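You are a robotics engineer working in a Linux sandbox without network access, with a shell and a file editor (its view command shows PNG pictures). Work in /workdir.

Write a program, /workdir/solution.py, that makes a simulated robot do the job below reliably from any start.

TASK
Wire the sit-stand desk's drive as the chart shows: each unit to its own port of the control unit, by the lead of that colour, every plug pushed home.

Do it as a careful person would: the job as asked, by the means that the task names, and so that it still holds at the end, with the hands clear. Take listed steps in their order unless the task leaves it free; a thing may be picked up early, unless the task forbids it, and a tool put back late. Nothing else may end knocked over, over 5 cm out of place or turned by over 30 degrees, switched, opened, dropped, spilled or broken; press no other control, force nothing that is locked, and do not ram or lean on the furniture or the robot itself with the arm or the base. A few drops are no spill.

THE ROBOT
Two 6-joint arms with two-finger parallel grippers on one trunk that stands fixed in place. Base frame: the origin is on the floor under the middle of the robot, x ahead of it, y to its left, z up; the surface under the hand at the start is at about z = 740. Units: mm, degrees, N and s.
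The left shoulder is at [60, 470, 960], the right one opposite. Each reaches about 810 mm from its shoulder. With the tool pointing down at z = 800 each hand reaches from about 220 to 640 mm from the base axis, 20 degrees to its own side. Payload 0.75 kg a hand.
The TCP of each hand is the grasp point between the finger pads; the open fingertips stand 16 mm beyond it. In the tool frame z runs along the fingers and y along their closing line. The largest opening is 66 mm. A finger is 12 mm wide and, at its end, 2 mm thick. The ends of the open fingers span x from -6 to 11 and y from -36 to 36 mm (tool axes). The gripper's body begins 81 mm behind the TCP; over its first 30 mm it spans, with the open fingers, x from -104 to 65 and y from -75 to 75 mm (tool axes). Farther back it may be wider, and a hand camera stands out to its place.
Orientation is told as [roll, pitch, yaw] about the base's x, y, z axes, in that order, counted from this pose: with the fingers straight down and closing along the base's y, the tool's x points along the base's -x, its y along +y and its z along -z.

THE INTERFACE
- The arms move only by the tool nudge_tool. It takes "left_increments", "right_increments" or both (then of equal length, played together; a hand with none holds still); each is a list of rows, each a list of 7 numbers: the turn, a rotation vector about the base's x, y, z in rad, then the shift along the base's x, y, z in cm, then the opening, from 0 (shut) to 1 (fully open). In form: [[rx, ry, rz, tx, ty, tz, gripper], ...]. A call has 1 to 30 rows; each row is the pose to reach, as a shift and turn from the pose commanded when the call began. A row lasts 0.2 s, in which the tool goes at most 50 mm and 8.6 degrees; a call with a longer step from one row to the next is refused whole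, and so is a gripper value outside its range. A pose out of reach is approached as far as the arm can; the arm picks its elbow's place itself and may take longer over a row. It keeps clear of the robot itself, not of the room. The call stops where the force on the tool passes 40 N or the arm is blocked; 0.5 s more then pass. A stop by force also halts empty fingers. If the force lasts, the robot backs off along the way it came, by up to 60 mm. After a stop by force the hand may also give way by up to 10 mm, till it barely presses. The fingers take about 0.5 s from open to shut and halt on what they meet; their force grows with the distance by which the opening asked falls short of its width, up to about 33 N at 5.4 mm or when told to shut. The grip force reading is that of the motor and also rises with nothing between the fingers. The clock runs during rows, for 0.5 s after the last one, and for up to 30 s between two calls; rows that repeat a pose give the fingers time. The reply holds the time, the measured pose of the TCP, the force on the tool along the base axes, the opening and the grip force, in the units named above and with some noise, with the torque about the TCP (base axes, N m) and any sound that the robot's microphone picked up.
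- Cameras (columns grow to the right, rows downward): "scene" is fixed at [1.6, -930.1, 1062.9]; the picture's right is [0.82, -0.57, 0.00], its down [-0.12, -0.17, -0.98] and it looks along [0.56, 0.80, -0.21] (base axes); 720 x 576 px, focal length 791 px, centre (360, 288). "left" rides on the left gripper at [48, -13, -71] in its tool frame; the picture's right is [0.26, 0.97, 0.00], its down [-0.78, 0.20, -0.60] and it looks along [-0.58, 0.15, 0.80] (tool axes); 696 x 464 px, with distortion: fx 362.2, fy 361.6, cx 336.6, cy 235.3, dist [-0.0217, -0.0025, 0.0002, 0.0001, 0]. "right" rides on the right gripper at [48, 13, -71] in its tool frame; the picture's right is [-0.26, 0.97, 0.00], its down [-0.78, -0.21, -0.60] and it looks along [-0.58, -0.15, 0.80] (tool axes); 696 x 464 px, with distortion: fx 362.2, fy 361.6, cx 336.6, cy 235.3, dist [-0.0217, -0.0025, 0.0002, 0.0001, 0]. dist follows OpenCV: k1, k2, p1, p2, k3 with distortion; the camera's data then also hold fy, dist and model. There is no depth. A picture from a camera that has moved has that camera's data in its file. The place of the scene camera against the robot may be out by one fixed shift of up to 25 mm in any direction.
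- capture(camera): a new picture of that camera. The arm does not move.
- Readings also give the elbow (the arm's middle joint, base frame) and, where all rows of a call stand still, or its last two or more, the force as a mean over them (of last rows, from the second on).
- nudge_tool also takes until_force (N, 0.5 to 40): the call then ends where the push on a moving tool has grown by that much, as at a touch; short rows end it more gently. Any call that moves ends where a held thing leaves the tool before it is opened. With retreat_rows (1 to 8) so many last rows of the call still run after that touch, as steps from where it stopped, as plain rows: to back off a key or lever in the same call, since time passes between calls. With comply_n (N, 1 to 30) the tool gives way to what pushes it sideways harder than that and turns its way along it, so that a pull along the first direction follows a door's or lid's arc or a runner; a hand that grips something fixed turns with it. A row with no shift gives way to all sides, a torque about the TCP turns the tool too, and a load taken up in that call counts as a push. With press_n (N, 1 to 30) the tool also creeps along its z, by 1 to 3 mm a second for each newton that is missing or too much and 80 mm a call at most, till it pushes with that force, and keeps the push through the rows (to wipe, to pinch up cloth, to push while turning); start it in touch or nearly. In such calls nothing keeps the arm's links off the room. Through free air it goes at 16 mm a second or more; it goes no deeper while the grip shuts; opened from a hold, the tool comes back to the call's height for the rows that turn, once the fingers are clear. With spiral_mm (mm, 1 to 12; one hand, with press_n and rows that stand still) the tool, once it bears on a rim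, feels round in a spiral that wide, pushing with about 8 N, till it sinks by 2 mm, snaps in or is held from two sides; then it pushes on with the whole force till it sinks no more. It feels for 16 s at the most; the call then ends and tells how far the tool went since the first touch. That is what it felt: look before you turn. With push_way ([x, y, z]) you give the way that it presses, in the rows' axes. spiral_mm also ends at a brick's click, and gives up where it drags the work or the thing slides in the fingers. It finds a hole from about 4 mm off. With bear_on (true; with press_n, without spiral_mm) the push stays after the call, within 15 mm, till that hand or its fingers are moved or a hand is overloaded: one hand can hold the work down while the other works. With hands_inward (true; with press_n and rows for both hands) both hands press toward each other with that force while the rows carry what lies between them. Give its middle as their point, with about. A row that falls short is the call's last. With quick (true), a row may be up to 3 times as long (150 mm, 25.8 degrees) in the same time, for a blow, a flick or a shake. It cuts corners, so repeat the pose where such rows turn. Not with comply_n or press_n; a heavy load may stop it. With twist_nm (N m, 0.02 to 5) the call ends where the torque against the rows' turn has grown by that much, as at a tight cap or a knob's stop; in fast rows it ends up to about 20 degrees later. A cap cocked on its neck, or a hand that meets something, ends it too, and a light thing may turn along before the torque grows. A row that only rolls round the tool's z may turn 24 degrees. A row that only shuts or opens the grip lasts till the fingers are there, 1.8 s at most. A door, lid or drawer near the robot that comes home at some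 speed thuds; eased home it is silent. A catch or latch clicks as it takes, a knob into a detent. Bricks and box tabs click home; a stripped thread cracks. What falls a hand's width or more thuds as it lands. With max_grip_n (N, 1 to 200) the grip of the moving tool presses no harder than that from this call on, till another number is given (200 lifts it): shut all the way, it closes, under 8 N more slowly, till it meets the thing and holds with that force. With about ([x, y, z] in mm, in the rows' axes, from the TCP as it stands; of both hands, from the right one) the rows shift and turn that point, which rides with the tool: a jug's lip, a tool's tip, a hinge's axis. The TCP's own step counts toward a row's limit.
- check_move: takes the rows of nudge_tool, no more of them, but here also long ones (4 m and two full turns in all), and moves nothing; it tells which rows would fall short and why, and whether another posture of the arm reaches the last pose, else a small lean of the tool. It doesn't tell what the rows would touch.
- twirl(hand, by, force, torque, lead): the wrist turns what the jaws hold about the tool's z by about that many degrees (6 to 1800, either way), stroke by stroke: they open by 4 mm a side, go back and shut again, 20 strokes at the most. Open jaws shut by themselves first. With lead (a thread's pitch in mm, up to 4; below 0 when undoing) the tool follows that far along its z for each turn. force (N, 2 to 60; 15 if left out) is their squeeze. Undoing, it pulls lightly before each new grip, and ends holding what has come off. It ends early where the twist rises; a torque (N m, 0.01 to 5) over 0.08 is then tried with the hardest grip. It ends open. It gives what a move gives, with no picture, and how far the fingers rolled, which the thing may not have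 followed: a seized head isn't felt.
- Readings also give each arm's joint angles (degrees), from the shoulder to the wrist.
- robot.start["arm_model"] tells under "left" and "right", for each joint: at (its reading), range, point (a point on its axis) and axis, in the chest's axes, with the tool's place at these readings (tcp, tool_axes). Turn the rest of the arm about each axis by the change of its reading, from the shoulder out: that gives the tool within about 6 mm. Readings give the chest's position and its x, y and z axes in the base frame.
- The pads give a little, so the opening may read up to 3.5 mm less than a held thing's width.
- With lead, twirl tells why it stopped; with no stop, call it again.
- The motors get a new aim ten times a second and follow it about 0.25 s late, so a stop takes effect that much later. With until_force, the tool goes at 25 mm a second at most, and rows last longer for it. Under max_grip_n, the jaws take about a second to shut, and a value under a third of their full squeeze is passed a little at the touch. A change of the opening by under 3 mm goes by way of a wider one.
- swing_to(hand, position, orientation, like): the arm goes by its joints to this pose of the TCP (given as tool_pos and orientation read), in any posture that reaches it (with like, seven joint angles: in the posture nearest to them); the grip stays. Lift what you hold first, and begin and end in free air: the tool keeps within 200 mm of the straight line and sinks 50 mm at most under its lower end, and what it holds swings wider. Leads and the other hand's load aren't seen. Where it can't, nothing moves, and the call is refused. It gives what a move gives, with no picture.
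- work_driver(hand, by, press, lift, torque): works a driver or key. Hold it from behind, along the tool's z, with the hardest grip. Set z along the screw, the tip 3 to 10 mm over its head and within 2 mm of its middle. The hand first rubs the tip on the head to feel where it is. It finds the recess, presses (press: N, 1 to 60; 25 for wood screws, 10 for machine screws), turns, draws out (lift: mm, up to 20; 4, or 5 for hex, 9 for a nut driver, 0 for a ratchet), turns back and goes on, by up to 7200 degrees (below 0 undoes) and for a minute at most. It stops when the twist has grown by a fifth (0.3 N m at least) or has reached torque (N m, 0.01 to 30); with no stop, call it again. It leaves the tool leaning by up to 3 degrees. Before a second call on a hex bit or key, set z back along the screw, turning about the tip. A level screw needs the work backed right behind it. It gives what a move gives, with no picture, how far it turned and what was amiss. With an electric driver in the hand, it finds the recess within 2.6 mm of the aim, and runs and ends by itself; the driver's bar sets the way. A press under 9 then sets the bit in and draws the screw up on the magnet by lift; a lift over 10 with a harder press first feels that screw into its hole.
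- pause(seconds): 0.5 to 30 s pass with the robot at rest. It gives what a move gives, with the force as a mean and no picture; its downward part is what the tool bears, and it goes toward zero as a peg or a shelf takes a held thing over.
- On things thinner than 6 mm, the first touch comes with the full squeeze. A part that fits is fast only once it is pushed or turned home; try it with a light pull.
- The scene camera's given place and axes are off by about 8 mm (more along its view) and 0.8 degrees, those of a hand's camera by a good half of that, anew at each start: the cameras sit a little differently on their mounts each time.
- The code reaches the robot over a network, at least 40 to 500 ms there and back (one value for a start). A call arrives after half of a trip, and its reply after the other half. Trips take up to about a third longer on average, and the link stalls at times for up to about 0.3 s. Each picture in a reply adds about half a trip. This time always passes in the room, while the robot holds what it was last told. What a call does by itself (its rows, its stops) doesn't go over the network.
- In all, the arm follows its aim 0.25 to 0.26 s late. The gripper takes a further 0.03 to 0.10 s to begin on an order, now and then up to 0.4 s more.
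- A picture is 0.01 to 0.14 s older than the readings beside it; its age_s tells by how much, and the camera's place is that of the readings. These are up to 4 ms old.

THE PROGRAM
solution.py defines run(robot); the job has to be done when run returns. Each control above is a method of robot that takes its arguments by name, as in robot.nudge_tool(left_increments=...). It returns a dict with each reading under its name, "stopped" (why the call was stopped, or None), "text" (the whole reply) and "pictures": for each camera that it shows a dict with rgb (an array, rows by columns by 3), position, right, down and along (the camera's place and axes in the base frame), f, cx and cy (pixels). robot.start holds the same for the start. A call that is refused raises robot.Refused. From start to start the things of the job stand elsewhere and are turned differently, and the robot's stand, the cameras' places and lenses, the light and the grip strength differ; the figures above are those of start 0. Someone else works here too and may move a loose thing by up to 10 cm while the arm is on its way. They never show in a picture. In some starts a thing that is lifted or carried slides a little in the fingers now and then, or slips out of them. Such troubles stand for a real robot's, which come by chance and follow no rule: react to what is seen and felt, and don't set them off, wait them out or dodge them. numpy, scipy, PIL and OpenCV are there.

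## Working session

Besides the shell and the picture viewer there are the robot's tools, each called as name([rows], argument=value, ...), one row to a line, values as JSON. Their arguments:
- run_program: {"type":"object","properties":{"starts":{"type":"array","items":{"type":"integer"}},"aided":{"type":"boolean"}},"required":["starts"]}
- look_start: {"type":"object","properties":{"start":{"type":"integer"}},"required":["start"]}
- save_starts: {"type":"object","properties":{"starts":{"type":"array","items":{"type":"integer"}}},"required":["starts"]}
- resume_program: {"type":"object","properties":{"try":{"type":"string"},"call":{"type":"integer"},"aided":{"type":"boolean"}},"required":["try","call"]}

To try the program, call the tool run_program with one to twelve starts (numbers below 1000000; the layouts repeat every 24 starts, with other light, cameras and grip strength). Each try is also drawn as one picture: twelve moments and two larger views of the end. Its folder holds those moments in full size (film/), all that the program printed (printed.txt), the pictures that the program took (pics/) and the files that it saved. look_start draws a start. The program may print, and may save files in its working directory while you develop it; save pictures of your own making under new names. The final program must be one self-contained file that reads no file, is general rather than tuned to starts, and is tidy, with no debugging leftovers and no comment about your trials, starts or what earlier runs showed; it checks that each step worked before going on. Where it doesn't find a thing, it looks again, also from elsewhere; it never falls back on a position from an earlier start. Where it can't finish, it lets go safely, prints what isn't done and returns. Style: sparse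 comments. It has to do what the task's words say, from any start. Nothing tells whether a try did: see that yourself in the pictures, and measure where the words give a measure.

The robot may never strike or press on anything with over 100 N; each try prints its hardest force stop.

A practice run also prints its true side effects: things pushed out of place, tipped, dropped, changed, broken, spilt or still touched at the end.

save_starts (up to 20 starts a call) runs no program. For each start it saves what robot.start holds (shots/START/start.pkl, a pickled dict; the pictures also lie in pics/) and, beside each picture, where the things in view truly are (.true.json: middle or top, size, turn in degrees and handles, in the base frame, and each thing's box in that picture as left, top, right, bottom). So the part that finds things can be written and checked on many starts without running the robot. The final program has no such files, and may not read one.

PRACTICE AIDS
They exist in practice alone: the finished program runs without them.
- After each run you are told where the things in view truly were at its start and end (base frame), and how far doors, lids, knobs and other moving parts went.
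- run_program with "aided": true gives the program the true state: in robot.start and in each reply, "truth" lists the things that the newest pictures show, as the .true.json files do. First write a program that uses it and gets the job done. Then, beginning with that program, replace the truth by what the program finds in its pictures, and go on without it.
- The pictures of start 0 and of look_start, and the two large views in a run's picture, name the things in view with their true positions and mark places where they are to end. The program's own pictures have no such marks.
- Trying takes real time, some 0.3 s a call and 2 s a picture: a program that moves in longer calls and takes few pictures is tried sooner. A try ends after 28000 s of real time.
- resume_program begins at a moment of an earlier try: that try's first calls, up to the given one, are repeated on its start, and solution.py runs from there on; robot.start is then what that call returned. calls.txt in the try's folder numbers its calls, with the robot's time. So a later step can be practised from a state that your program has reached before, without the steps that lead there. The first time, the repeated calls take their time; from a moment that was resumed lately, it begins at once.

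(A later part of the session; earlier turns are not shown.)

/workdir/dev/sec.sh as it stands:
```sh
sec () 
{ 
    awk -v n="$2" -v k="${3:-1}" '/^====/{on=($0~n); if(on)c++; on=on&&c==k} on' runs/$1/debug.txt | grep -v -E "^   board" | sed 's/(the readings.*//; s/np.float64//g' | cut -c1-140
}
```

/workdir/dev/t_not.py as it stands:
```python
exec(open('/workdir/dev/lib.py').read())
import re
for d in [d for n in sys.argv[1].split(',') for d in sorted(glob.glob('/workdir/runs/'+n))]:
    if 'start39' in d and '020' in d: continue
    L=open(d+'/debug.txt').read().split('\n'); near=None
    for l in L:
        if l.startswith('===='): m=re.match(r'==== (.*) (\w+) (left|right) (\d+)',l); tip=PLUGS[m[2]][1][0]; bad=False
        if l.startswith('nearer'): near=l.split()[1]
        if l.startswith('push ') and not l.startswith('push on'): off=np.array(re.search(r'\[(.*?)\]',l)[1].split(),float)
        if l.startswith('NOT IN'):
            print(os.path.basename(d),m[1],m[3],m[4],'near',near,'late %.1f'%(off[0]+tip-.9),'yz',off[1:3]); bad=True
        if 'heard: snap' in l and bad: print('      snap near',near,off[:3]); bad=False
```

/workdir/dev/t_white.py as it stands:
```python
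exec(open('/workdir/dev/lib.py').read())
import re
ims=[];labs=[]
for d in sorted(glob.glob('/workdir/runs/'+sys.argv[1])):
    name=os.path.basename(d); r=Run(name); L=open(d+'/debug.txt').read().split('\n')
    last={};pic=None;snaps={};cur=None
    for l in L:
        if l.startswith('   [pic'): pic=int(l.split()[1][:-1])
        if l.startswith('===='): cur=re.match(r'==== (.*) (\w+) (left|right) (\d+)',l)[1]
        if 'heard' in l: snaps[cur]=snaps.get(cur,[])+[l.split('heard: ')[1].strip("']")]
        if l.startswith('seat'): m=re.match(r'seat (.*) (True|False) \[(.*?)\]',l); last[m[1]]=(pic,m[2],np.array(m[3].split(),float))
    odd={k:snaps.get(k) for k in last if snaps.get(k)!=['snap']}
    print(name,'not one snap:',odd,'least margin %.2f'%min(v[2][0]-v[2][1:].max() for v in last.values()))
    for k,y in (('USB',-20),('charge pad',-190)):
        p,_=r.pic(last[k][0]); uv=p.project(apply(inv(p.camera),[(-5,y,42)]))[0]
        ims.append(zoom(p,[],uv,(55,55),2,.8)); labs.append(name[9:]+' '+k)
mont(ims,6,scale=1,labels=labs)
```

View /tmp/m0.png

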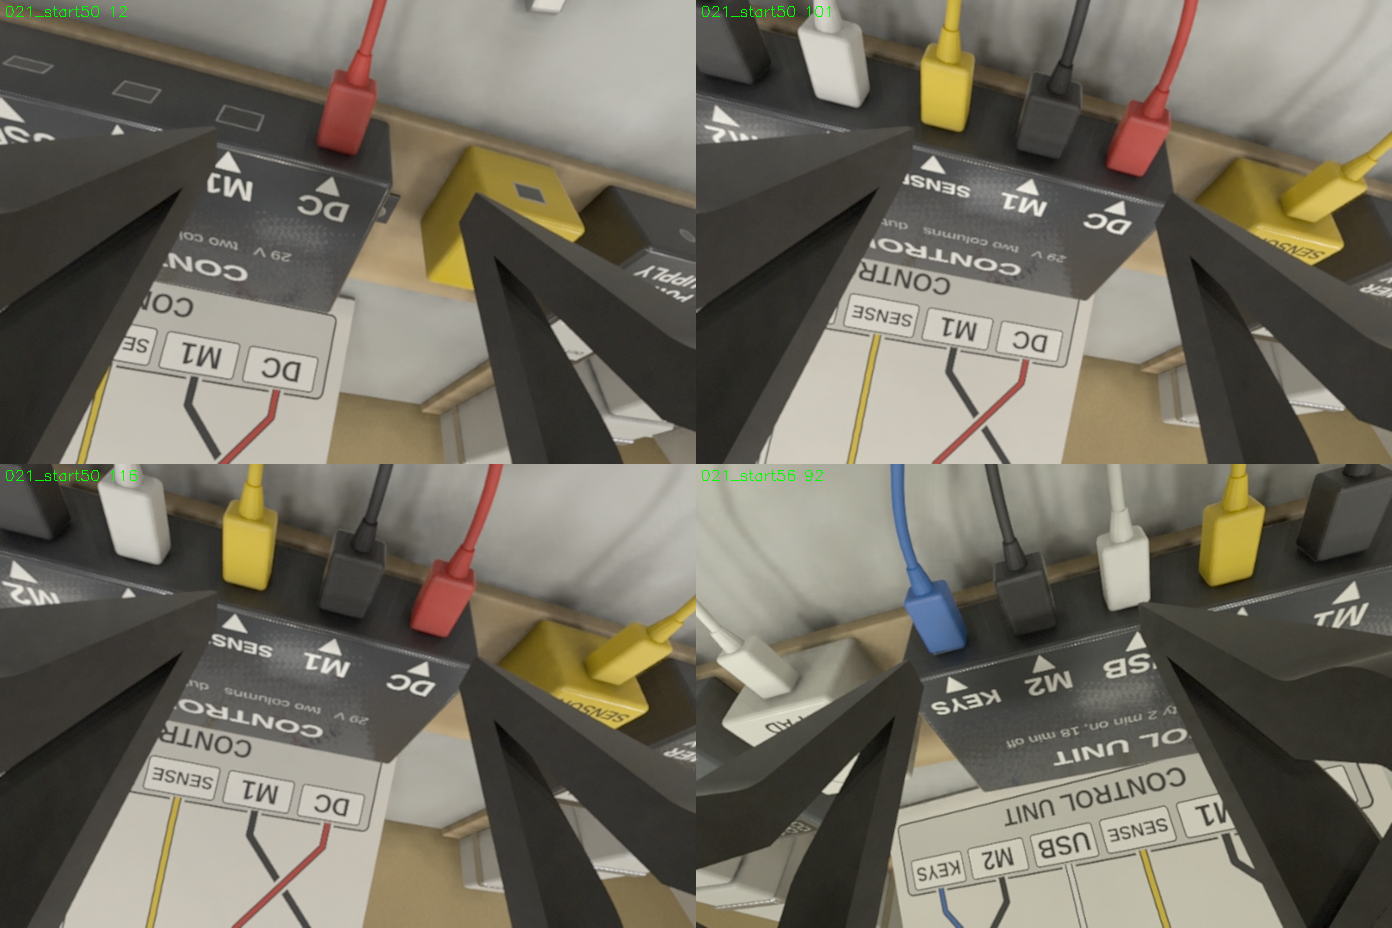

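run_program(starts=[58,59,60,61,62,63,64,65,66,67,68,69])

```text
start 58: the program ran to its end; ended at 1137 s after 686 calls; force stops 0; side effects: none; picture: runs/022_start58/film.png
truly, at the start (base frame, mm): motor lead middle [280.0, 204.0, 743.0]; motor lead plug middle [451.0, 370.0, 748.0], turned -101.0 degrees; motor lead plug middle [371.0, -11.0, 748.0], turned -104.0 degrees; red lead middle [261.0, 77.0, 742.0]; red lead plug middle [376.0, 204.0, 747.0], turned -99.0 degrees; red lead plug middle [341.0, -74.0, 746.0], turned -97.0 degrees; yellow lead middle [382.0, 132.0, 743.0]; yellow lead plug middle [453.0, 230.0, 746.0], turned -90.0 degrees; yellow lead plug middle [453.0, 60.0, 746.0], turned -90.0 degrees; motor lead middle [302.0, -312.0, 743.0]; motor lead plug middle [443.0, -497.0, 748.0], turned -89.0 degrees; motor lead plug middle [416.0, -109.0, 748.0], turned -82.0 degrees; blue lead middle [337.0, -287.0, 743.0]; blue lead plug middle [432.0, -431.0, 746.0], turned -92.0 degrees; blue lead plug middle [444.0, -152.0, 746.0], turned -93.0 degrees; white lead middle [277.0, -294.0, 747.0]
truly, at the end (base frame, mm): motor lead middle [342.0, 178.0, 754.0]; motor lead plug middle [471.0, 325.0, 782.0], turned -90.0 degrees; motor lead plug middle [471.0, -5.0, 782.0], turned -89.0 degrees; red lead middle [361.0, 114.0, 758.0]; red lead plug middle [471.0, 215.0, 783.0], turned -90.0 degrees; red lead plug middle [470.0, 35.0, 782.0], turned -89.0 degrees; yellow lead middle [401.0, 27.0, 774.0]; yellow lead plug middle [472.0, 125.0, 782.0], turned -89.0 degrees; yellow lead plug middle [473.0, -45.0, 782.0], turned -90.0 degrees; motor lead middle [332.0, -291.0, 755.0]; motor lead plug middle [471.0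, -455.0, 783.0], turned -90.0 degrees; motor lead plug middle [471.0, -125.0, 783.0], turned -90.0 degrees; blue lead middle [359.0, -255.0, 760.0]; blue lead plug middle [472.0, -345.0, 783.0], turned -90.0 degrees; blue lead plug middle [472.0, -165.0, 782.0], turned -90.0 degrees; white lead middle [400.0, -170.0, 778.0]
All twelve plugs are home.

start 59: the program ran to its end; ended at 1172 s after 661 calls; force stops 0; side effects: none; picture: runs/022_start59/film.png
truly, at the start (base frame, mm): motor lead middle [311.0, 165.0, 743.0]; motor lead plug middle [423.0, 369.0, 748.0], turned -85.0 degrees; motor lead plug middle [454.0, -20.0, 748.0], turned -85.0 degrees; red lead middle [334.0, 181.0, 744.0]; red lead plug middle [423.0, 327.0, 746.0], turned -86.0 degrees; red lead plug middle [443.0, 48.0, 746.0], turned -86.0 degrees; yellow lead middle [328.0, 188.0, 744.0]; yellow lead plug middle [437.0, 236.0, 746.0], turned -111.0 degrees; yellow lead plug middle [340.0, 73.0, 748.0], turned -126.0 degrees; motor lead middle [261.0, -276.0, 743.0]; motor lead plug middle [352.0, -487.0, 748.0], turned -100.0 degrees; motor lead plug middle [417.0, -103.0, 748.0], turned -99.0 degrees; blue lead middle [231.0, -294.0, 744.0]; blue lead plug middle [350.0, -441.0, 746.0], turned -97.0 degrees; blue lead plug middle [313.0, -157.0, 747.0], turned -92.0 degrees; white lead middle [350.0, -247.0, 743.0]
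truly, at the end (base frame, mm): motor lead middle [331.0, 163.0, 753.0]; motor lead plug middle [471.0, 325.0, 783.0], turned -90.0 degrees; motor lead plug middle [471.0, -5.0, 782.0], turned -90.0 degrees; red lead middle [359.0, 124.0, 760.0]; red lead plug middle [471.0, 215.0, 782.0], turned -90.0 degrees; red lead plug middle [471.0, 35.0, 782.0], turned -89.0 degrees; yellow lead middle [401.0, 40.0, 773.0]; yellow lead plug middle [472.0, 125.0, 782.0], turned -90.0 degrees; yellow lead plug middle [472.0, -45.0, 782.0], turned -90.0 degrees; motor lead middle [331.0, -285.0, 753.0]; motor lead plug middle [471.0, -455.0, 782.0], turned -90.0 degrees; motor lead plug middle [471.0, -124.0, 782.0], turned -91.0 degrees; blue lead middle [358.0, -253.0, 759.0]; blue lead plug middle [472.0, -345.0, 782.0], turned -90.0 degrees; blue lead plug middle [472.0, -165.0, 782.0], turned -90.0 degrees; white lead middle [401.0, -185.0, 776.0]
SHORT SENSE 0.99
All twelve plugs are home.

start 60: the program ran to its end; ended at 861 s after 674 calls; force stops 0; side effects: none; picture: runs/022_start60/film.png
truly, at the start (base frame, mm): motor lead middle [309.0, 264.0, 743.0]; motor lead plug middle [423.0, 467.0, 748.0], turned -86.0 degrees; motor lead plug middle [449.0, 78.0, 748.0], turned -86.0 degrees; red lead middle [371.0, 257.0, 743.0]; red lead plug middle [447.0, 411.0, 746.0], turned -81.0 degrees; red lead plug middle [491.0, 134.0, 746.0], turned -81.0 degrees; yellow lead middle [400.0, 311.0, 743.0]; yellow lead plug middle [502.0, 355.0, 746.0], turned -117.0 degrees; yellow lead plug middle [425.0, 203.0, 746.0], turned -117.0 degrees; motor lead middle [291.0, -191.0, 742.0]; motor lead plug middle [370.0, -410.0, 748.0], turned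 -103.0 degrees; motor lead plug middle [461.0, -31.0, 748.0], turned -103.0 degrees; blue lead middle [322.0, -206.0, 743.0]; blue lead plug middle [407.0, -357.0, 746.0], turned -96.0 degrees; blue lead plug middle [438.0, -78.0, 746.0], turned -96.0 degrees; white lead middle [365.0, -206.0, 743.0]
truly, at the end (base frame, mm): motor lead middle [381.0, 260.0, 755.0]; motor lead plug middle [521.0, 425.0, 783.0], turned -90.0 degrees; motor lead plug middle [521.0, 95.0, 783.0], turned -90.0 degrees; red lead middle [409.0, 222.0, 759.0]; red lead plug middle [521.0, 315.0, 782.0], turned -90.0 degrees; red lead plug middle [520.0, 135.0, 782.0], turned -89.0 degrees; yellow lead middle [451.0, 140.0, 776.0]; yellow lead plug middle [522.0, 225.0, 782.0], turned -90.0 degrees; yellow lead plug middle [522.0, 55.0, 782.0], turned -90.0 degrees; motor lead middle [381.0, -188.0, 754.0]; motor lead plug middle [521.0, -355.0, 783.0], turned -90.0 degrees; motor lead plug middle [521.0, -25.0, 782.0], turned -90.0 degrees; blue lead middle [409.0, -152.0, 759.0]; blue lead plug middle [522.0, -245.0, 782.0], turned -91.0 degrees; blue lead plug middle [522.0, -65.0, 782.0], turned -90.0 degrees; white lead middle [451.0, -69.0, 776.0]
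All twelve plugs are home.

start 61: the program ran to its end; ended at 792 s after 615 calls; force stops 0; side effects: none; picture: runs/022_start61/film.png
truly, at the start (base frame, mm): motor lead middle [239.0, 105.0, 743.0]; motor lead plug middle [356.0, 311.0, 748.0], turned -86.0 degrees; motor lead plug middle [374.0, -77.0, 748.0], turned -87.0 degrees; red lead middle [232.0, 75.0, 742.0]; red lead plug middle [296.0, 239.0, 746.0], turned -72.0 degrees; red lead plug middle [363.0, -33.0, 746.0], turned -76.0 degrees; yellow lead middle [343.0, 146.0, 743.0]; yellow lead plug middle [404.0, 239.0, 746.0], turned -83.0 degrees; yellow lead plug middle [424.0, 70.0, 746.0], turned -83.0 degrees; motor lead middle [235.0, -338.0, 727.0]; motor lead plug middle [359.0, -536.0, 748.0], turned -94.0 degrees; motor lead plug middle [366.0, -146.0, 748.0], turned -88.0 degrees; blue lead middle [305.0, -368.0, 743.0]; blue lead plug middle [427.0, -489.0, 746.0], turned -80.0 degrees; blue lead plug middle [380.0, -213.0, 746.0], turned -81.0 degrees; white lead middle [322.0, -328.0, 745.0]
truly, at the end (base frame, mm): motor lead middle [338.0, 117.0, 755.0]; motor lead plug middle [471.0, 275.0, 782.0], turned -89.0 degrees; motor lead plug middle [471.0, -55.0, 782.0], turned -90.0 degrees; red lead middle [356.0, 74.0, 760.0]; red lead plug middle [471.0, 165.0, 782.0], turned -90.0 degrees; red lead plug middle [471.0, -15.0, 782.0], turned -90.0 degrees; yellow lead middle [401.0, -10.0, 776.0]; yellow lead plug middle [472.0, 75.0, 782.0], turned -90.0 degrees; yellow lead plug middle [472.0, -95.0, 782.0], turned -91.0 degrees; motor lead middle [331.0, -336.0, 754.0]; motor lead plug middle [471.0, -505.0, 783.0], turned -90.0 degrees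; motor lead plug middle [471.0, -175.0, 782.0], turned -91.0 degrees; blue lead middle [360.0, -299.0, 760.0]; blue lead plug middle [472.0, -395.0, 782.0], turned -90.0 degrees; blue lead plug middle [472.0, -215.0, 782.0], turned -91.0 degrees; white lead middle [401.0, -220.0, 775.0]
All twelve plugs are home.

start 62: the program ran to its end; ended at 893 s after 630 calls; force stops 0; side effects: none; picture: runs/022_start62/film.png
truly, at the start (base frame, mm): motor lead middle [319.0, 67.0, 743.0]; motor lead plug middle [494.0, 227.0, 748.0], turned -100.0 degrees; motor lead plug middle [401.0, -152.0, 748.0], turned -104.0 degrees; red lead middle [369.0, 45.0, 743.0]; red lead plug middle [418.0, 204.0, 746.0], turned -74.0 degrees; red lead plug middle [510.0, -55.0, 746.0], turned -71.0 degrees; yellow lead middle [363.0, 88.0, 745.0]; yellow lead plug middle [460.0, 122.0, 746.0], turned -126.0 degrees; yellow lead plug middle [395.0, -16.0, 747.0], turned -114.0 degrees; motor lead middle [351.0, -442.0, 743.0]; motor lead plug middle [460.0, -648.0, 748.0], turned -96.0 degrees; motor lead plug middle [497.0, -260.0, 748.0], turned -94.0 degrees; blue lead middle [295.0, -396.0, 745.0]; blue lead plug middle [388.0, -540.0, 747.0], turned -94.0 degrees; blue lead plug middle [406.0, -268.0, 747.0], turned -96.0 degrees; white lead middle [350.0, -393.0, 745.0]
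truly, at the end (base frame, mm): motor lead middle [382.0, 62.0, 753.0]; motor lead plug middle [521.0, 225.0, 783.0], turned -90.0 degrees; motor lead plug middle [521.0, -105.0, 782.0], turned -90.0 degrees; red lead middle [409.0, 23.0, 759.0]; red lead plug middle [521.0, 115.0, 782.0], turned -90.0 degrees; red lead plug middle [521.0, -65.0, 782.0], turned -90.0 degrees; yellow lead middle [451.0, -60.0, 774.0]; yellow lead plug middle [522.0, 25.0, 782.0], turned -90.0 degrees; yellow lead plug middle [522.0, -145.0, 782.0], turned -90.0 degrees; motor lead middle [425.0, -410.0, 762.0]; motor lead plug middle [521.0, -556.0, 782.0], turned -89.0 degrees; motor lead plug middle [521.0, -225.0, 782.0], turned -91.0 degrees; blue lead middle [409.0, -356.0, 759.0]; blue lead plug middle [522.0, -445.0, 782.0], turned -90.0 degrees; blue lead plug middle [522.0, -265.0, 782.0], turned -91.0 degrees; white lead middle [450.0, -271.0, 775.0]
All twelve plugs are home.

start 63: the program ran to its end; ended at 863 s after 656 calls; force stops 0; side effects: none; picture: runs/022_start63/film.png
truly, at the start (base frame, mm): motor lead middle [304.0, 248.0, 743.0]; motor lead plug middle [450.0, 429.0, 748.0], turned -96.0 degrees; motor lead plug middle [412.0, 41.0, 748.0], turned -96.0 degrees; red lead middle [373.0, 216.0, 743.0]; red lead plug middle [462.0, 363.0, 746.0], turned -86.0 degrees; red lead plug middle [482.0, 84.0, 746.0], turned -86.0 degrees; yellow lead middle [391.0, 239.0, 743.0]; yellow lead plug middle [472.0, 316.0, 746.0], turned -97.0 degrees; yellow lead plug middle [453.0, 147.0, 746.0], turned -97.0 degrees; motor lead middle [338.0, -263.0, 743.0]; motor lead plug middle [458.0, -460.0, 748.0], turned -93.0 degrees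; motor lead plug middle [471.0, -69.0, 748.0], turned -92.0 degrees; blue lead middle [359.0, -242.0, 743.0]; blue lead plug middle [449.0, -395.0, 746.0], turned -97.0 degrees; blue lead plug middle [468.0, -116.0, 746.0], turned -99.0 degrees; white lead middle [336.0, -181.0, 746.0]
truly, at the end (base frame, mm): motor lead middle [381.0, 211.0, 754.0]; motor lead plug middle [521.0, 375.0, 782.0], turned -90.0 degrees; motor lead plug middle [521.0, 45.0, 782.0], turned -90.0 degrees; red lead middle [408.0, 174.0, 760.0]; red lead plug middle [520.0, 265.0, 783.0], turned -90.0 degrees; red lead plug middle [521.0, 85.0, 782.0], turned -90.0 degrees; yellow lead middle [451.0, 90.0, 777.0]; yellow lead plug middle [522.0, 175.0, 782.0], turned -90.0 degrees; yellow lead plug middle [522.0, 5.0, 782.0], turned -90.0 degrees; motor lead middle [382.0, -241.0, 754.0]; motor lead plug middle [521.0, -405.0, 783.0], turned -90.0 degrees; motor lead plug middle [521.0, -75.0, 782.0], turned -90.0 degrees; blue lead middle [408.0, -204.0, 760.0]; blue lead plug middle [522.0, -295.0, 783.0], turned -90.0 degrees; blue lead plug middle [522.0, -115.0, 782.0], turned -90.0 degrees; white lead middle [451.0, -120.0, 775.0]
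All twelve plugs are home.

start 64: the program ran to its end; ended at 838 s after 646 calls; force stops 0; side effects: none; picture: runs/022_start64/film.png
truly, at the start (base frame, mm): motor lead middle [354.0, 122.0, 743.0]; motor lead plug middle [453.0, 266.0, 748.0], turned -93.0 degrees; motor lead plug middle [432.0, -124.0, 748.0], turned -93.0 degrees; red lead middle [220.0, 30.0, 739.0]; red lead plug middle [299.0, 182.0, 746.0], turned -82.0 degrees; red lead plug middle [337.0, -96.0, 747.0], turned -82.0 degrees; yellow lead middle [311.0, 111.0, 743.0]; yellow lead plug middle [411.0, 160.0, 746.0], turned -113.0 degrees; yellow lead plug middle [343.0, 4.0, 746.0], turned -113.0 degrees; motor lead middle [276.0, -384.0, 743.0]; motor lead plug middle [357.0, -603.0, 748.0], turned -108.0 degrees; motor lead plug middle [442.0, -224.0, 748.0], turned -105.0 degrees; blue lead middle [252.0, -325.0, 745.0]; blue lead plug middle [391.0, -429.0, 747.0], turned -73.0 degrees; blue lead plug middle [307.0, -163.0, 746.0], turned -72.0 degrees; white lead middle [352.0, -421.0, 743.0]
truly, at the end (base frame, mm): motor lead middle [409.0, 102.0, 769.0]; motor lead plug middle [471.0, 225.0, 782.0], turned -90.0 degrees; motor lead plug middle [471.0, -105.0, 782.0], turned -90.0 degrees; red lead middle [359.0, 26.0, 759.0]; red lead plug middle [471.0, 115.0, 782.0], turned -90.0 degrees; red lead plug middle [471.0, -65.0, 782.0], turned -90.0 degrees; yellow lead middle [401.0, -59.0, 775.0]; yellow lead plug middle [472.0, 25.0, 781.0], turned -91.0 degrees; yellow lead plug middle [472.0, -145.0, 782.0], turned -90.0 degrees; motor lead middle [330.0, -386.0, 754.0]; motor lead plug middle [470.0, -555.0, 783.0], turned -90.0 degrees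; motor lead plug middle [471.0, -225.0, 782.0], turned -90.0 degrees; blue lead middle [359.0, -353.0, 759.0]; blue lead plug middle [472.0, -445.0, 782.0], turned -90.0 degrees; blue lead plug middle [472.0, -265.0, 782.0], turned -90.0 degrees; white lead middle [400.0, -270.0, 776.0]
All twelve plugs are home.

start 65: the program ran to its end; ended at 969 s after 700 calls; force stops 0; side effects: none; picture: runs/022_start65/film.png
truly, at the start (base frame, mm): motor lead middle [265.0, 112.0, 726.0]; motor lead plug middle [420.0, 285.0, 748.0], turned -95.0 degrees; motor lead plug middle [361.0, -99.0, 749.0], turned -100.0 degrees; red lead middle [391.0, 135.0, 743.0]; red lead plug middle [508.0, 261.0, 746.0], turned -98.0 degrees; red lead plug middle [471.0, -17.0, 746.0], turned -97.0 degrees; yellow lead middle [336.0, 50.0, 744.0]; yellow lead plug middle [426.0, 116.0, 747.0], turned -103.0 degrees; yellow lead plug middle [386.0, -48.0, 746.0], turned -102.0 degrees; motor lead middle [313.0, -370.0, 743.0]; motor lead plug middle [433.0, -565.0, 748.0], turned -93.0 degrees; motor lead plug middle [440.0, -175.0, 748.0], turned -92.0 degrees; blue lead middle [296.0, -373.0, 743.0]; blue lead plug middle [429.0, -478.0, 746.0], turned -75.0 degrees; blue lead plug middle [361.0, -207.0, 746.0], turned -70.0 degrees; white lead middle [385.0, -302.0, 743.0]
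truly, at the end (base frame, mm): motor lead middle [381.0, 108.0, 755.0]; motor lead plug middle [521.0, 275.0, 783.0], turned -90.0 degrees; motor lead plug middle [521.0, -55.0, 783.0], turned -90.0 degrees; red lead middle [409.0, 72.0, 759.0]; red lead plug middle [520.0, 165.0, 783.0], turned -89.0 degrees; red lead plug middle [521.0, -15.0, 782.0], turned -90.0 degrees; yellow lead middle [451.0, -10.0, 774.0]; yellow lead plug middle [522.0, 75.0, 781.0], turned -90.0 degrees; yellow lead plug middle [522.0, -95.0, 782.0], turned -90.0 degrees; motor lead middle [394.0, -343.0, 755.0]; motor lead plug middle [521.0, -505.0, 782.0], turned -90.0 degrees; motor lead plug middle [521.0, -175.0, 782.0], turned -91.0 degrees; blue lead middle [413.0, -287.0, 760.0]; blue lead plug middle [522.0, -395.0, 783.0], turned -90.0 degrees; blue lead plug middle [521.0, -214.0, 782.0], turned -94.0 degrees; white lead middle [450.0, -220.0, 776.0]
All twelve plugs are home.

start 66: the program ran to its end; ended at 794 s after 625 calls; force stops 0; side effects: none; picture: runs/022_start66/film.png
truly, at the start (base frame, mm): motor lead middle [292.0, 79.0, 742.0]; motor lead plug middle [409.0, 280.0, 748.0], turned -87.0 degrees; motor lead plug middle [430.0, -109.0, 748.0], turned -87.0 degrees; red lead middle [361.0, 83.0, 744.0]; red lead plug middle [457.0, 226.0, 746.0], turned -88.0 degrees; red lead plug middle [466.0, -51.0, 746.0], turned -87.0 degrees; yellow lead middle [353.0, 79.0, 744.0]; yellow lead plug middle [420.0, 165.0, 747.0], turned -88.0 degrees; yellow lead plug middle [432.0, 10.0, 746.0], turned -78.0 degrees; motor lead middle [377.0, -351.0, 743.0]; motor lead plug middle [508.0, -543.0, 748.0], turned -89.0 degrees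; motor lead plug middle [502.0, -153.0, 748.0], turned -91.0 degrees; blue lead middle [307.0, -323.0, 743.0]; blue lead plug middle [427.0, -455.0, 746.0], turned -87.0 degrees; blue lead plug middle [392.0, -175.0, 747.0], turned -85.0 degrees; white lead middle [428.0, -343.0, 743.0]
truly, at the end (base frame, mm): motor lead middle [381.0, 66.0, 753.0]; motor lead plug middle [521.0, 225.0, 782.0], turned -90.0 degrees; motor lead plug middle [521.0, -105.0, 782.0], turned -90.0 degrees; red lead middle [437.0, 3.0, 769.0]; red lead plug middle [521.0, 115.0, 782.0], turned -90.0 degrees; red lead plug middle [521.0, -65.0, 782.0], turned -89.0 degrees; yellow lead middle [450.0, -59.0, 775.0]; yellow lead plug middle [522.0, 25.0, 783.0], turned -89.0 degrees; yellow lead plug middle [522.0, -145.0, 782.0], turned -90.0 degrees; motor lead middle [392.0, -377.0, 754.0]; motor lead plug middle [522.0, -555.0, 782.0], turned -90.0 degrees; motor lead plug middle [522.0, -224.0, 782.0], turned -90.0 degrees; blue lead middle [407.0, -353.0, 759.0]; blue lead plug middle [523.0, -445.0, 783.0], turned -90.0 degrees; blue lead plug middle [522.0, -264.0, 782.0], turned -90.0 degrees; white lead middle [451.0, -270.0, 776.0]
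All twelve plugs are home.

start 67: the program ran to its end; ended at 824 s after 661 calls; force stops 0; side effects: none; picture: runs/022_start67/film.png
truly, at the start (base frame, mm): motor lead middle [247.0, 9.0, 711.0]; motor lead plug middle [310.0, 233.0, 749.0], turned -69.0 degrees; motor lead plug middle [415.0, -145.0, 748.0], turned -79.0 degrees; red lead middle [360.0, 33.0, 743.0]; red lead plug middle [398.0, 201.0, 746.0], turned -67.0 degrees; red lead plug middle [505.0, -58.0, 746.0], turned -67.0 degrees; yellow lead middle [431.0, 121.0, 743.0]; yellow lead plug middle [497.0, 211.0, 746.0], turned -86.0 degrees; yellow lead plug middle [507.0, 41.0, 746.0], turned -86.0 degrees; motor lead middle [307.0, -419.0, 743.0]; motor lead plug middle [453.0, -601.0, 748.0], turned -84.0 degrees; motor lead plug middle [416.0, -213.0, 748.0], turned -85.0 degrees; blue lead middle [352.0, -393.0, 743.0]; blue lead plug middle [448.0, -536.0, 746.0], turned -92.0 degrees; blue lead plug middle [458.0, -256.0, 746.0], turned -92.0 degrees; white lead middle [410.0, -355.0, 743.0]
truly, at the end (base frame, mm): motor lead middle [382.0, 56.0, 754.0]; motor lead plug middle [521.0, 225.0, 782.0], turned -89.0 degrees; motor lead plug middle [521.0, -105.0, 782.0], turned -90.0 degrees; red lead middle [409.0, 22.0, 760.0]; red lead plug middle [521.0, 115.0, 782.0], turned -90.0 degrees; red lead plug middle [521.0, -65.0, 782.0], turned -90.0 degrees; yellow lead middle [450.0, -60.0, 777.0]; yellow lead plug middle [522.0, 25.0, 783.0], turned -90.0 degrees; yellow lead plug middle [522.0, -145.0, 782.0], turned -90.0 degrees; motor lead middle [381.0, -392.0, 754.0]; motor lead plug middle [521.0, -555.0, 783.0], turned -90.0 degrees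; motor lead plug middle [521.0, -225.0, 782.0], turned -90.0 degrees; blue lead middle [410.0, -349.0, 760.0]; blue lead plug middle [522.0, -445.0, 782.0], turned -90.0 degrees; blue lead plug middle [522.0, -265.0, 782.0], turned -90.0 degrees; white lead middle [450.0, -269.0, 775.0]
All twelve plugs are home.

start 68: the program ran to its end; ended at 1109 s after 809 calls; force stops 0; side effects: none; picture: runs/022_start68/film.png
truly, at the start (base frame, mm): motor lead middle [294.0, 91.0, 743.0]; motor lead plug middle [390.0, 303.0, 748.0], turned -81.0 degrees; motor lead plug middle [453.0, -82.0, 748.0], turned -83.0 degrees; red lead middle [335.0, 46.0, 743.0]; red lead plug middle [483.0, 132.0, 746.0], turned -117.0 degrees; red lead plug middle [366.0, -122.0, 746.0], turned -112.0 degrees; yellow lead middle [359.0, 120.0, 744.0]; yellow lead plug middle [422.0, 211.0, 746.0], turned -85.0 degrees; yellow lead plug middle [439.0, 40.0, 746.0], turned -87.0 degrees; motor lead middle [292.0, -371.0, 742.0]; motor lead plug middle [431.0, -558.0, 748.0], turned -87.0 degrees; motor lead plug middle [408.0, -169.0, 748.0], turned -87.0 degrees; blue lead middle [302.0, -367.0, 743.0]; blue lead plug middle [418.0, -495.0, 746.0], turned -84.0 degrees; blue lead plug middle [388.0, -217.0, 746.0], turned -84.0 degrees; white lead middle [416.0, -303.0, 743.0]
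truly, at the end (base frame, mm): motor lead middle [390.0, 110.0, 754.0]; motor lead plug middle [521.0, 275.0, 782.0], turned -90.0 degrees; motor lead plug middle [521.0, -55.0, 782.0], turned -89.0 degrees; red lead middle [407.0, 70.0, 760.0]; red lead plug middle [521.0, 165.0, 782.0], turned -90.0 degrees; red lead plug middle [521.0, -15.0, 782.0], turned -90.0 degrees; yellow lead middle [449.0, -18.0, 775.0]; yellow lead plug middle [522.0, 75.0, 783.0], turned -91.0 degrees; yellow lead plug middle [522.0, -95.0, 783.0], turned -90.0 degrees; motor lead middle [381.0, -342.0, 754.0]; motor lead plug middle [521.0, -505.0, 782.0], turned -90.0 degrees; motor lead plug middle [521.0, -175.0, 783.0], turned -91.0 degrees; blue lead middle [410.0, -300.0, 760.0]; blue lead plug middle [522.0, -395.0, 782.0], turned -90.0 degrees; blue lead plug middle [522.0, -215.0, 782.0], turned -90.0 degrees; white lead middle [450.0, -220.0, 776.0]
DC: it won't go in
SHORT SENSE 1.28
SHORT KEYS 1.01
All twelve plugs are home.

start 69: the program ran to its end; ended at 859 s after 684 calls; force stops 0; side effects: none; picture: runs/022_start69/film.png
truly, at the start (base frame, mm): motor lead middle [268.0, 172.0, 743.0]; motor lead plug middle [439.0, 335.0, 748.0], turned -101.0 degrees; motor lead plug middle [358.0, -47.0, 748.0], turned -102.0 degrees; red lead middle [287.0, 179.0, 743.0]; red lead plug middle [369.0, 325.0, 747.0], turned -87.0 degrees; red lead plug middle [400.0, 49.0, 746.0], turned -83.0 degrees; yellow lead middle [334.0, 243.0, 743.0]; yellow lead plug middle [441.0, 275.0, 746.0], turned -124.0 degrees; yellow lead plug middle [347.0, 133.0, 746.0], turned -124.0 degrees; motor lead middle [264.0, -322.0, 743.0]; motor lead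 plug middle [424.0, -492.0, 748.0], turned -80.0 degrees; motor lead plug middle [356.0, -108.0, 748.0], turned -80.0 degrees; blue lead middle [319.0, -276.0, 743.0]; blue lead plug middle [389.0, -433.0, 747.0], turned -100.0 degrees; blue lead plug middle [447.0, -160.0, 746.0], turned -102.0 degrees; white lead middle [374.0, -375.0, 743.0]
truly, at the end (base frame, mm): motor lead middle [342.0, 152.0, 755.0]; motor lead plug middle [471.0, 325.0, 783.0], turned -90.0 degrees; motor lead plug middle [471.0, -5.0, 782.0], turned -90.0 degrees; red lead middle [357.0, 120.0, 761.0]; red lead plug middle [471.0, 215.0, 782.0], turned -90.0 degrees; red lead plug middle [471.0, 34.0, 782.0], turned -88.0 degrees; yellow lead middle [401.0, 40.0, 775.0]; yellow lead plug middle [472.0, 125.0, 782.0], turned -90.0 degrees; yellow lead plug middle [472.0, -45.0, 782.0], turned -90.0 degrees; motor lead middle [332.0, -293.0, 754.0]; motor lead plug middle [471.0, -455.0, 783.0], turned -90.0 degrees; motor lead plug middle [471.0, -125.0, 782.0], turned -90.0 degrees; blue lead middle [359.0, -254.0, 759.0]; blue lead plug middle [472.0, -345.0, 782.0], turned -89.0 degrees; blue lead plug middle [472.0, -165.0, 782.0], turned -90.0 degrees; white lead middle [400.0, -170.0, 775.0]
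All twelve plugs are home.
```

```bash
cd /workdir && cp -r src /tmp/src_022 && python3 dev/t_white.py '022_*' && python3 dev/t_not.py '022_*'; . dev/sec.sh; sec 022_start68 DC 1 | grep -v "^-[258] " | head -60
```

```text
022_start58 not one snap: {} least margin 0.08
022_start59 not one snap: {'KEYS': None} least margin 0.06
022_start60 not one snap: {} least margin 0.02
022_start61 not one snap: {} least margin 0.10
022_start62 not one snap: {} least margin 0.05
022_start63 not one snap: {} least margin 0.08
022_start64 not one snap: {} least margin 0.02
022_start65 not one snap: {} least margin 0.04
022_start66 not one snap: {} least margin 0.10
022_start67 not one snap: {} least margin 0.06
022_start68 not one snap: {} least margin 0.06
022_start69 not one snap: {} least margin 0.04
022_start58 SENSE left 45 near 1.5 late 0.9 yz [-1.53 -0.12]
      snap near -1.1 [-1.85 -0.16 -0.92]
022_start66 bump sensor left 30 near 3.0 late -0.7 yz [-0.86 -0.14]
      snap near 1.1 [-0.9   0.25  1.5 ]
022_start68 DC right 30 near 0.3 late 2.8 yz [-0.23  0.52]
022_start68 DC right 30 near 0.3 late 0.5 yz [-0.21  1.45]
022_start68 DC right 30 near 0.0 late -2.8 yz [1.65 0.07]
==== DC red right 30 True False [-17.8    0.    13.02]
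   [pic 8] call 20 right
follow 0.82 [ 0.24 -0.74  1.06 -0.84 -1.16 -0.16]
gap 15.9 offset [ 0.17 -0.44 -0.75 -0.22 -0.07 -0.09]
   [pic 9] call 30 right
check 0.5 [-0.22 -0.64  1.51  0.01 -0.88 -0.29] 0.75 [-2.06 -0.45  2.42  0.09 -2.05 -0.87]
SLID
nearer 0.0
   [pic 10] call 35 right
check 0.68 [ 0.03 -0.15 -0.01  0.05 -0.04 -0.26] 0.67 [ 0.07 -0.17 -0.04  0.   -0.03 -0.34]
nearer 0.3
push 0.0 [-8.51  0.26  0.13  0.01  0.06  0.01] [-15.8 -20.7   3.9]
push 0.0 [-7.69  0.32 -0.11 -0.01  0.17 -0.15] [-11.3 -14.    4.2]
push 3.5 [-6.52  0.25  0.04 -0.18  0.37 -0.17] [-19.8 -22.1   2.4]
push 3.5 [-6.42  0.24 -0.05 -0.18  0.37 -0.17] [-12.4  -9.6   3.9]
push 7.0 [-5.65 -0.16  0.32 -0.19  0.38 -0.35] [-23.5 -22.6  -2.2]
push 10.5 [-5.33 -0.23  0.52 -0.19  0.58 -0.3 ] [-18.5 -12.8  -2.8]
NOT IN 2.8 1.8
   [pic 11] call 51 right
check 0.72 [-0.18 -0.06 -0.01 -0.03  0.29  0.  ] 0.7 [-0.32 -0.02  0.04 -0.05  0.47 -0.01]
nearer 0.2
   [pic 12] call 56 right
check 0.72 [-0.04 -0.04 -0.09  0.01  0.26  0.25] 0.69 [-0.06 -0.03 -0.1  -0.04  0.36  0.22]
nearer 0.3
push 0.0 [-10.55   1.62  -0.06   0.07   0.13  -0.31] [-15.  -21.4   2.7]
push 3.5 [-8.29 -0.14  1.23 -0.01  0.12 -0.35] [-16.3 -13.9   2.5]
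push 3.5 [-8.19 -0.05  1.14  0.    0.12 -0.34] [-17.8 -19.    4.1]
push 7.0 [-7.57 -0.21  1.45  0.08  0.33 -0.35] [-22.5 -23.2   0.8]
NOT IN 0.5 2.1
   [pic 13] call 70 right
check 0.68 [-0.28 -0.01  0.31 -0.09 -0.52  0.03] 0.69 [-0.34  0.02  0.37  0.01 -0.69  0.18]
nearer 0.1
   [pic 14] call 75 right
check 0.7 [-0.3  -0.03  0.27 -0.09 -0.35 -0.07] 0.72 [-0.4   0.    0.32 -0.03 -0.41  0.06]
nearer 0.0
push 0.0 [-11.11   1.38   0.07  -0.11   0.28   0.1 ] [-15.7 -21.2   2.9]
push 3.5 [-10.93   1.79   0.05  -0.11   0.29   0.02] [-19.  -20.6   3.2]
push 7.0 [-10.86   1.65   0.07  -0.04   0.41  -0.03] [-18.8 -12.1   1.6]
NOT IN -2.8 0.4
lay [-100.   100.     5.3]
DC: it won't go in
   [pic 15] call 92 right
found 3.9 [-104.72  108.43    4.57] [ 0.01  0.1  26.95]
```

View /tmp/m0.png

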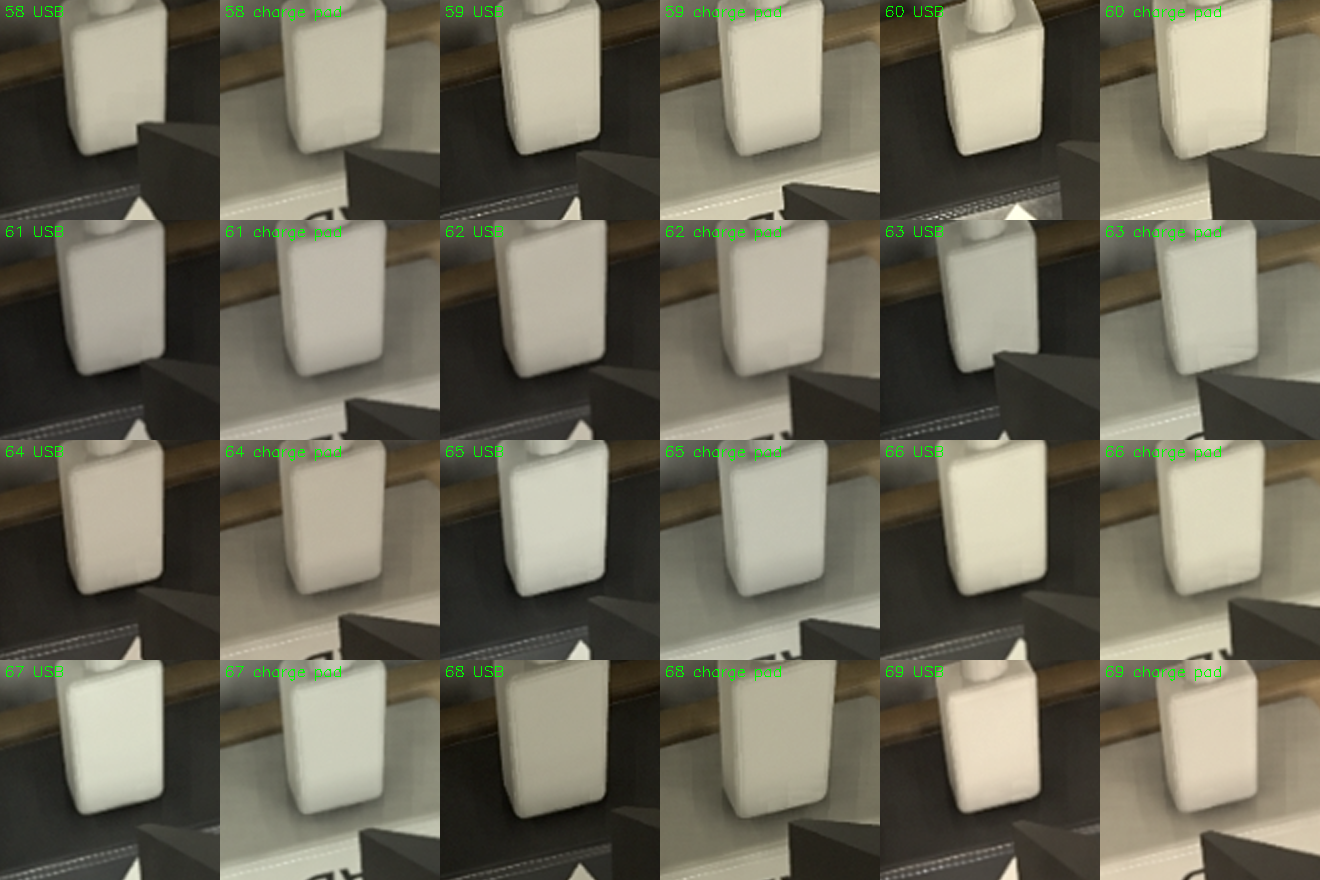

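```bash
cd /workdir && . dev/sec.sh; sec 022_start59 KEYS 1 | grep -v "^-[258] " | head -50;  sec 022_start59 KEYS 2 | head -30; grep "^seat KEYS" runs/022_start59/debug.txt | cut -c1-140
```

```text
==== KEYS blue right 15 True False [-13.83   0.    12.13]
   [pic 16] call 93 right
follow 0.83 [ 0.6  -0.67  0.09 -0.48  0.19  0.11]
gap 15.9 offset [-0.76  1.21 -0.39 -0.22 -0.09 -0.05]
   [pic 17] call 103 right
check 0.65 [-0.92 -0.69  0.29 -0.03  1.17  0.3 ] 0.81 [-1.86 -0.37  0.98 -0.03  2.74  0.4 ]
SLID
nearer 0.8
   [pic 18] call 108 right
check 0.84 [-0.15 -0.14  0.11 -0.04 -0.09 -0.32] 0.84 [-0.22 -0.14  0.17 -0.04 -0.03 -0.37]
nearer 1.0
push 0.0 [-12.41   0.24  -0.21  -0.01   0.38   0.13] [-9.5 -9.8  3.2]
push 0.0 [-11.35   0.34   0.16  -0.1    0.41   0.02] [-9.9 -8.6  3. ]
push 0.0 [-10.98   0.28   0.24  -0.09   0.52  -0.07] [-11.5 -10.2   2.9]
push 3.5 [-9.51 -0.32  0.37  0.08  0.3  -0.33] [-6.9 -2.   2.9]
push 3.5 [-9.28 -0.34  0.28  0.07  0.22 -0.33] [-13.6  -9.2   1.6]
push 7.0 [-7.21 -0.61  0.17  0.1   0.31 -0.4 ] [-10.5  -4.4  -2.2]
push 7.0 [-5.87 -0.33  0.33 -0.08  0.34 -0.54] [-18.  -12.   -0.3]
push 7.0 [-5.57 -0.28  0.33 -0.16  0.33 -0.28] [-17.5  -9.7  -0.1]
push 10.5 [-5.36 -0.32  0.24 -0.06  0.42 -0.25] [-19.   -8.4  -2.1]
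   [pic 19] call 126 right
seat KEYS False [1.04 1.12 1.19 1.11] 0.82 80 [-4.46  0.09  0.29  0.4   0.55 -0.42]
behind [-6.94  0.73  1.45  0.11 -0.26  0.06] [-5.8 -5.4  4.9] 9.6
push 0.0 [-4.78  0.4   0.01 -0.04 -0.16  0.18] [-7.6 -8.5  2.8]
push 0.0 [-4.52  1.12 -0.88 -0.11  0.    0.34] [-9.5 -7.4  3. ]
push 3.5 [-4.38  0.16 -0.87 -0.19  0.33  0.02] [-13.5  -8.7   0.6]
push 7.0 [-3.94  0.43 -0.62 -0.02  0.24 -0.19] [-14.7  -3.3   0.9]
push 10.5 [-1.24  0.29  1.24  0.06 -0.14 -0.35] [-20.3  -7.4   1. ]
push 10.5 [ 0.22  0.02  0.25  0.09  0.13 -0.14] [-22.1  -9.    2.2]
push 10.5 [ 0.48 -0.   -0.31 -0.07  0.34 -0.4 ] [-19.7  -6.3   2.2]
push 14.0 [ 0.5   0.35 -0.3  -0.15  0.35 -0.14] [-28.7 -11.6  -1. ]
push 17.5 [ 0.56  0.12 -0.14 -0.07  0.38 -0.58] [-33.3 -11.6  -1.7]
push 21.0 [ 0.56  0.1  -0.09 -0.06  0.68 -0.67] [-32.3  -8.2  -7. ]
push 24.5 [ 0.64 -0.22  0.1   0.1   0.68 -1.08] [-32.2  -3.4  -8.6]
   [pic 20] call 147 right
seat KEYS True [1.17 0.93 0.71 0.66] 0.86 81 [ 0.21 -0.27  0.01 -0.52  0.65 -0.09]
   [pic 21] call 149 right
found 0.8 [-15.56  46.01   6.06] [-2.39  0.    3.82]
seat KEYS False [1.04 1.12 1.19 1.11] 0.82 80 [-4.46  0.09  0.29  0.4   0.55 -0.42]
seat KEYS True [1.17 0.93 0.71 0.66] 0.86 81 [ 0.21 -0.27  0.01 -0.52  0.65 -0.09]
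seat KEYS True [1.21 1.06 0.68 0.83] 0.9 79 [ 0.11 -0.14 -0.05 -0.16  0.49 -0.23]
seat KEYS True [1.21 1.07 0.69 0.64] 0.9 79 [ 0.07 -0.2  -0.06 -0.16  0.49 -0.26]
```

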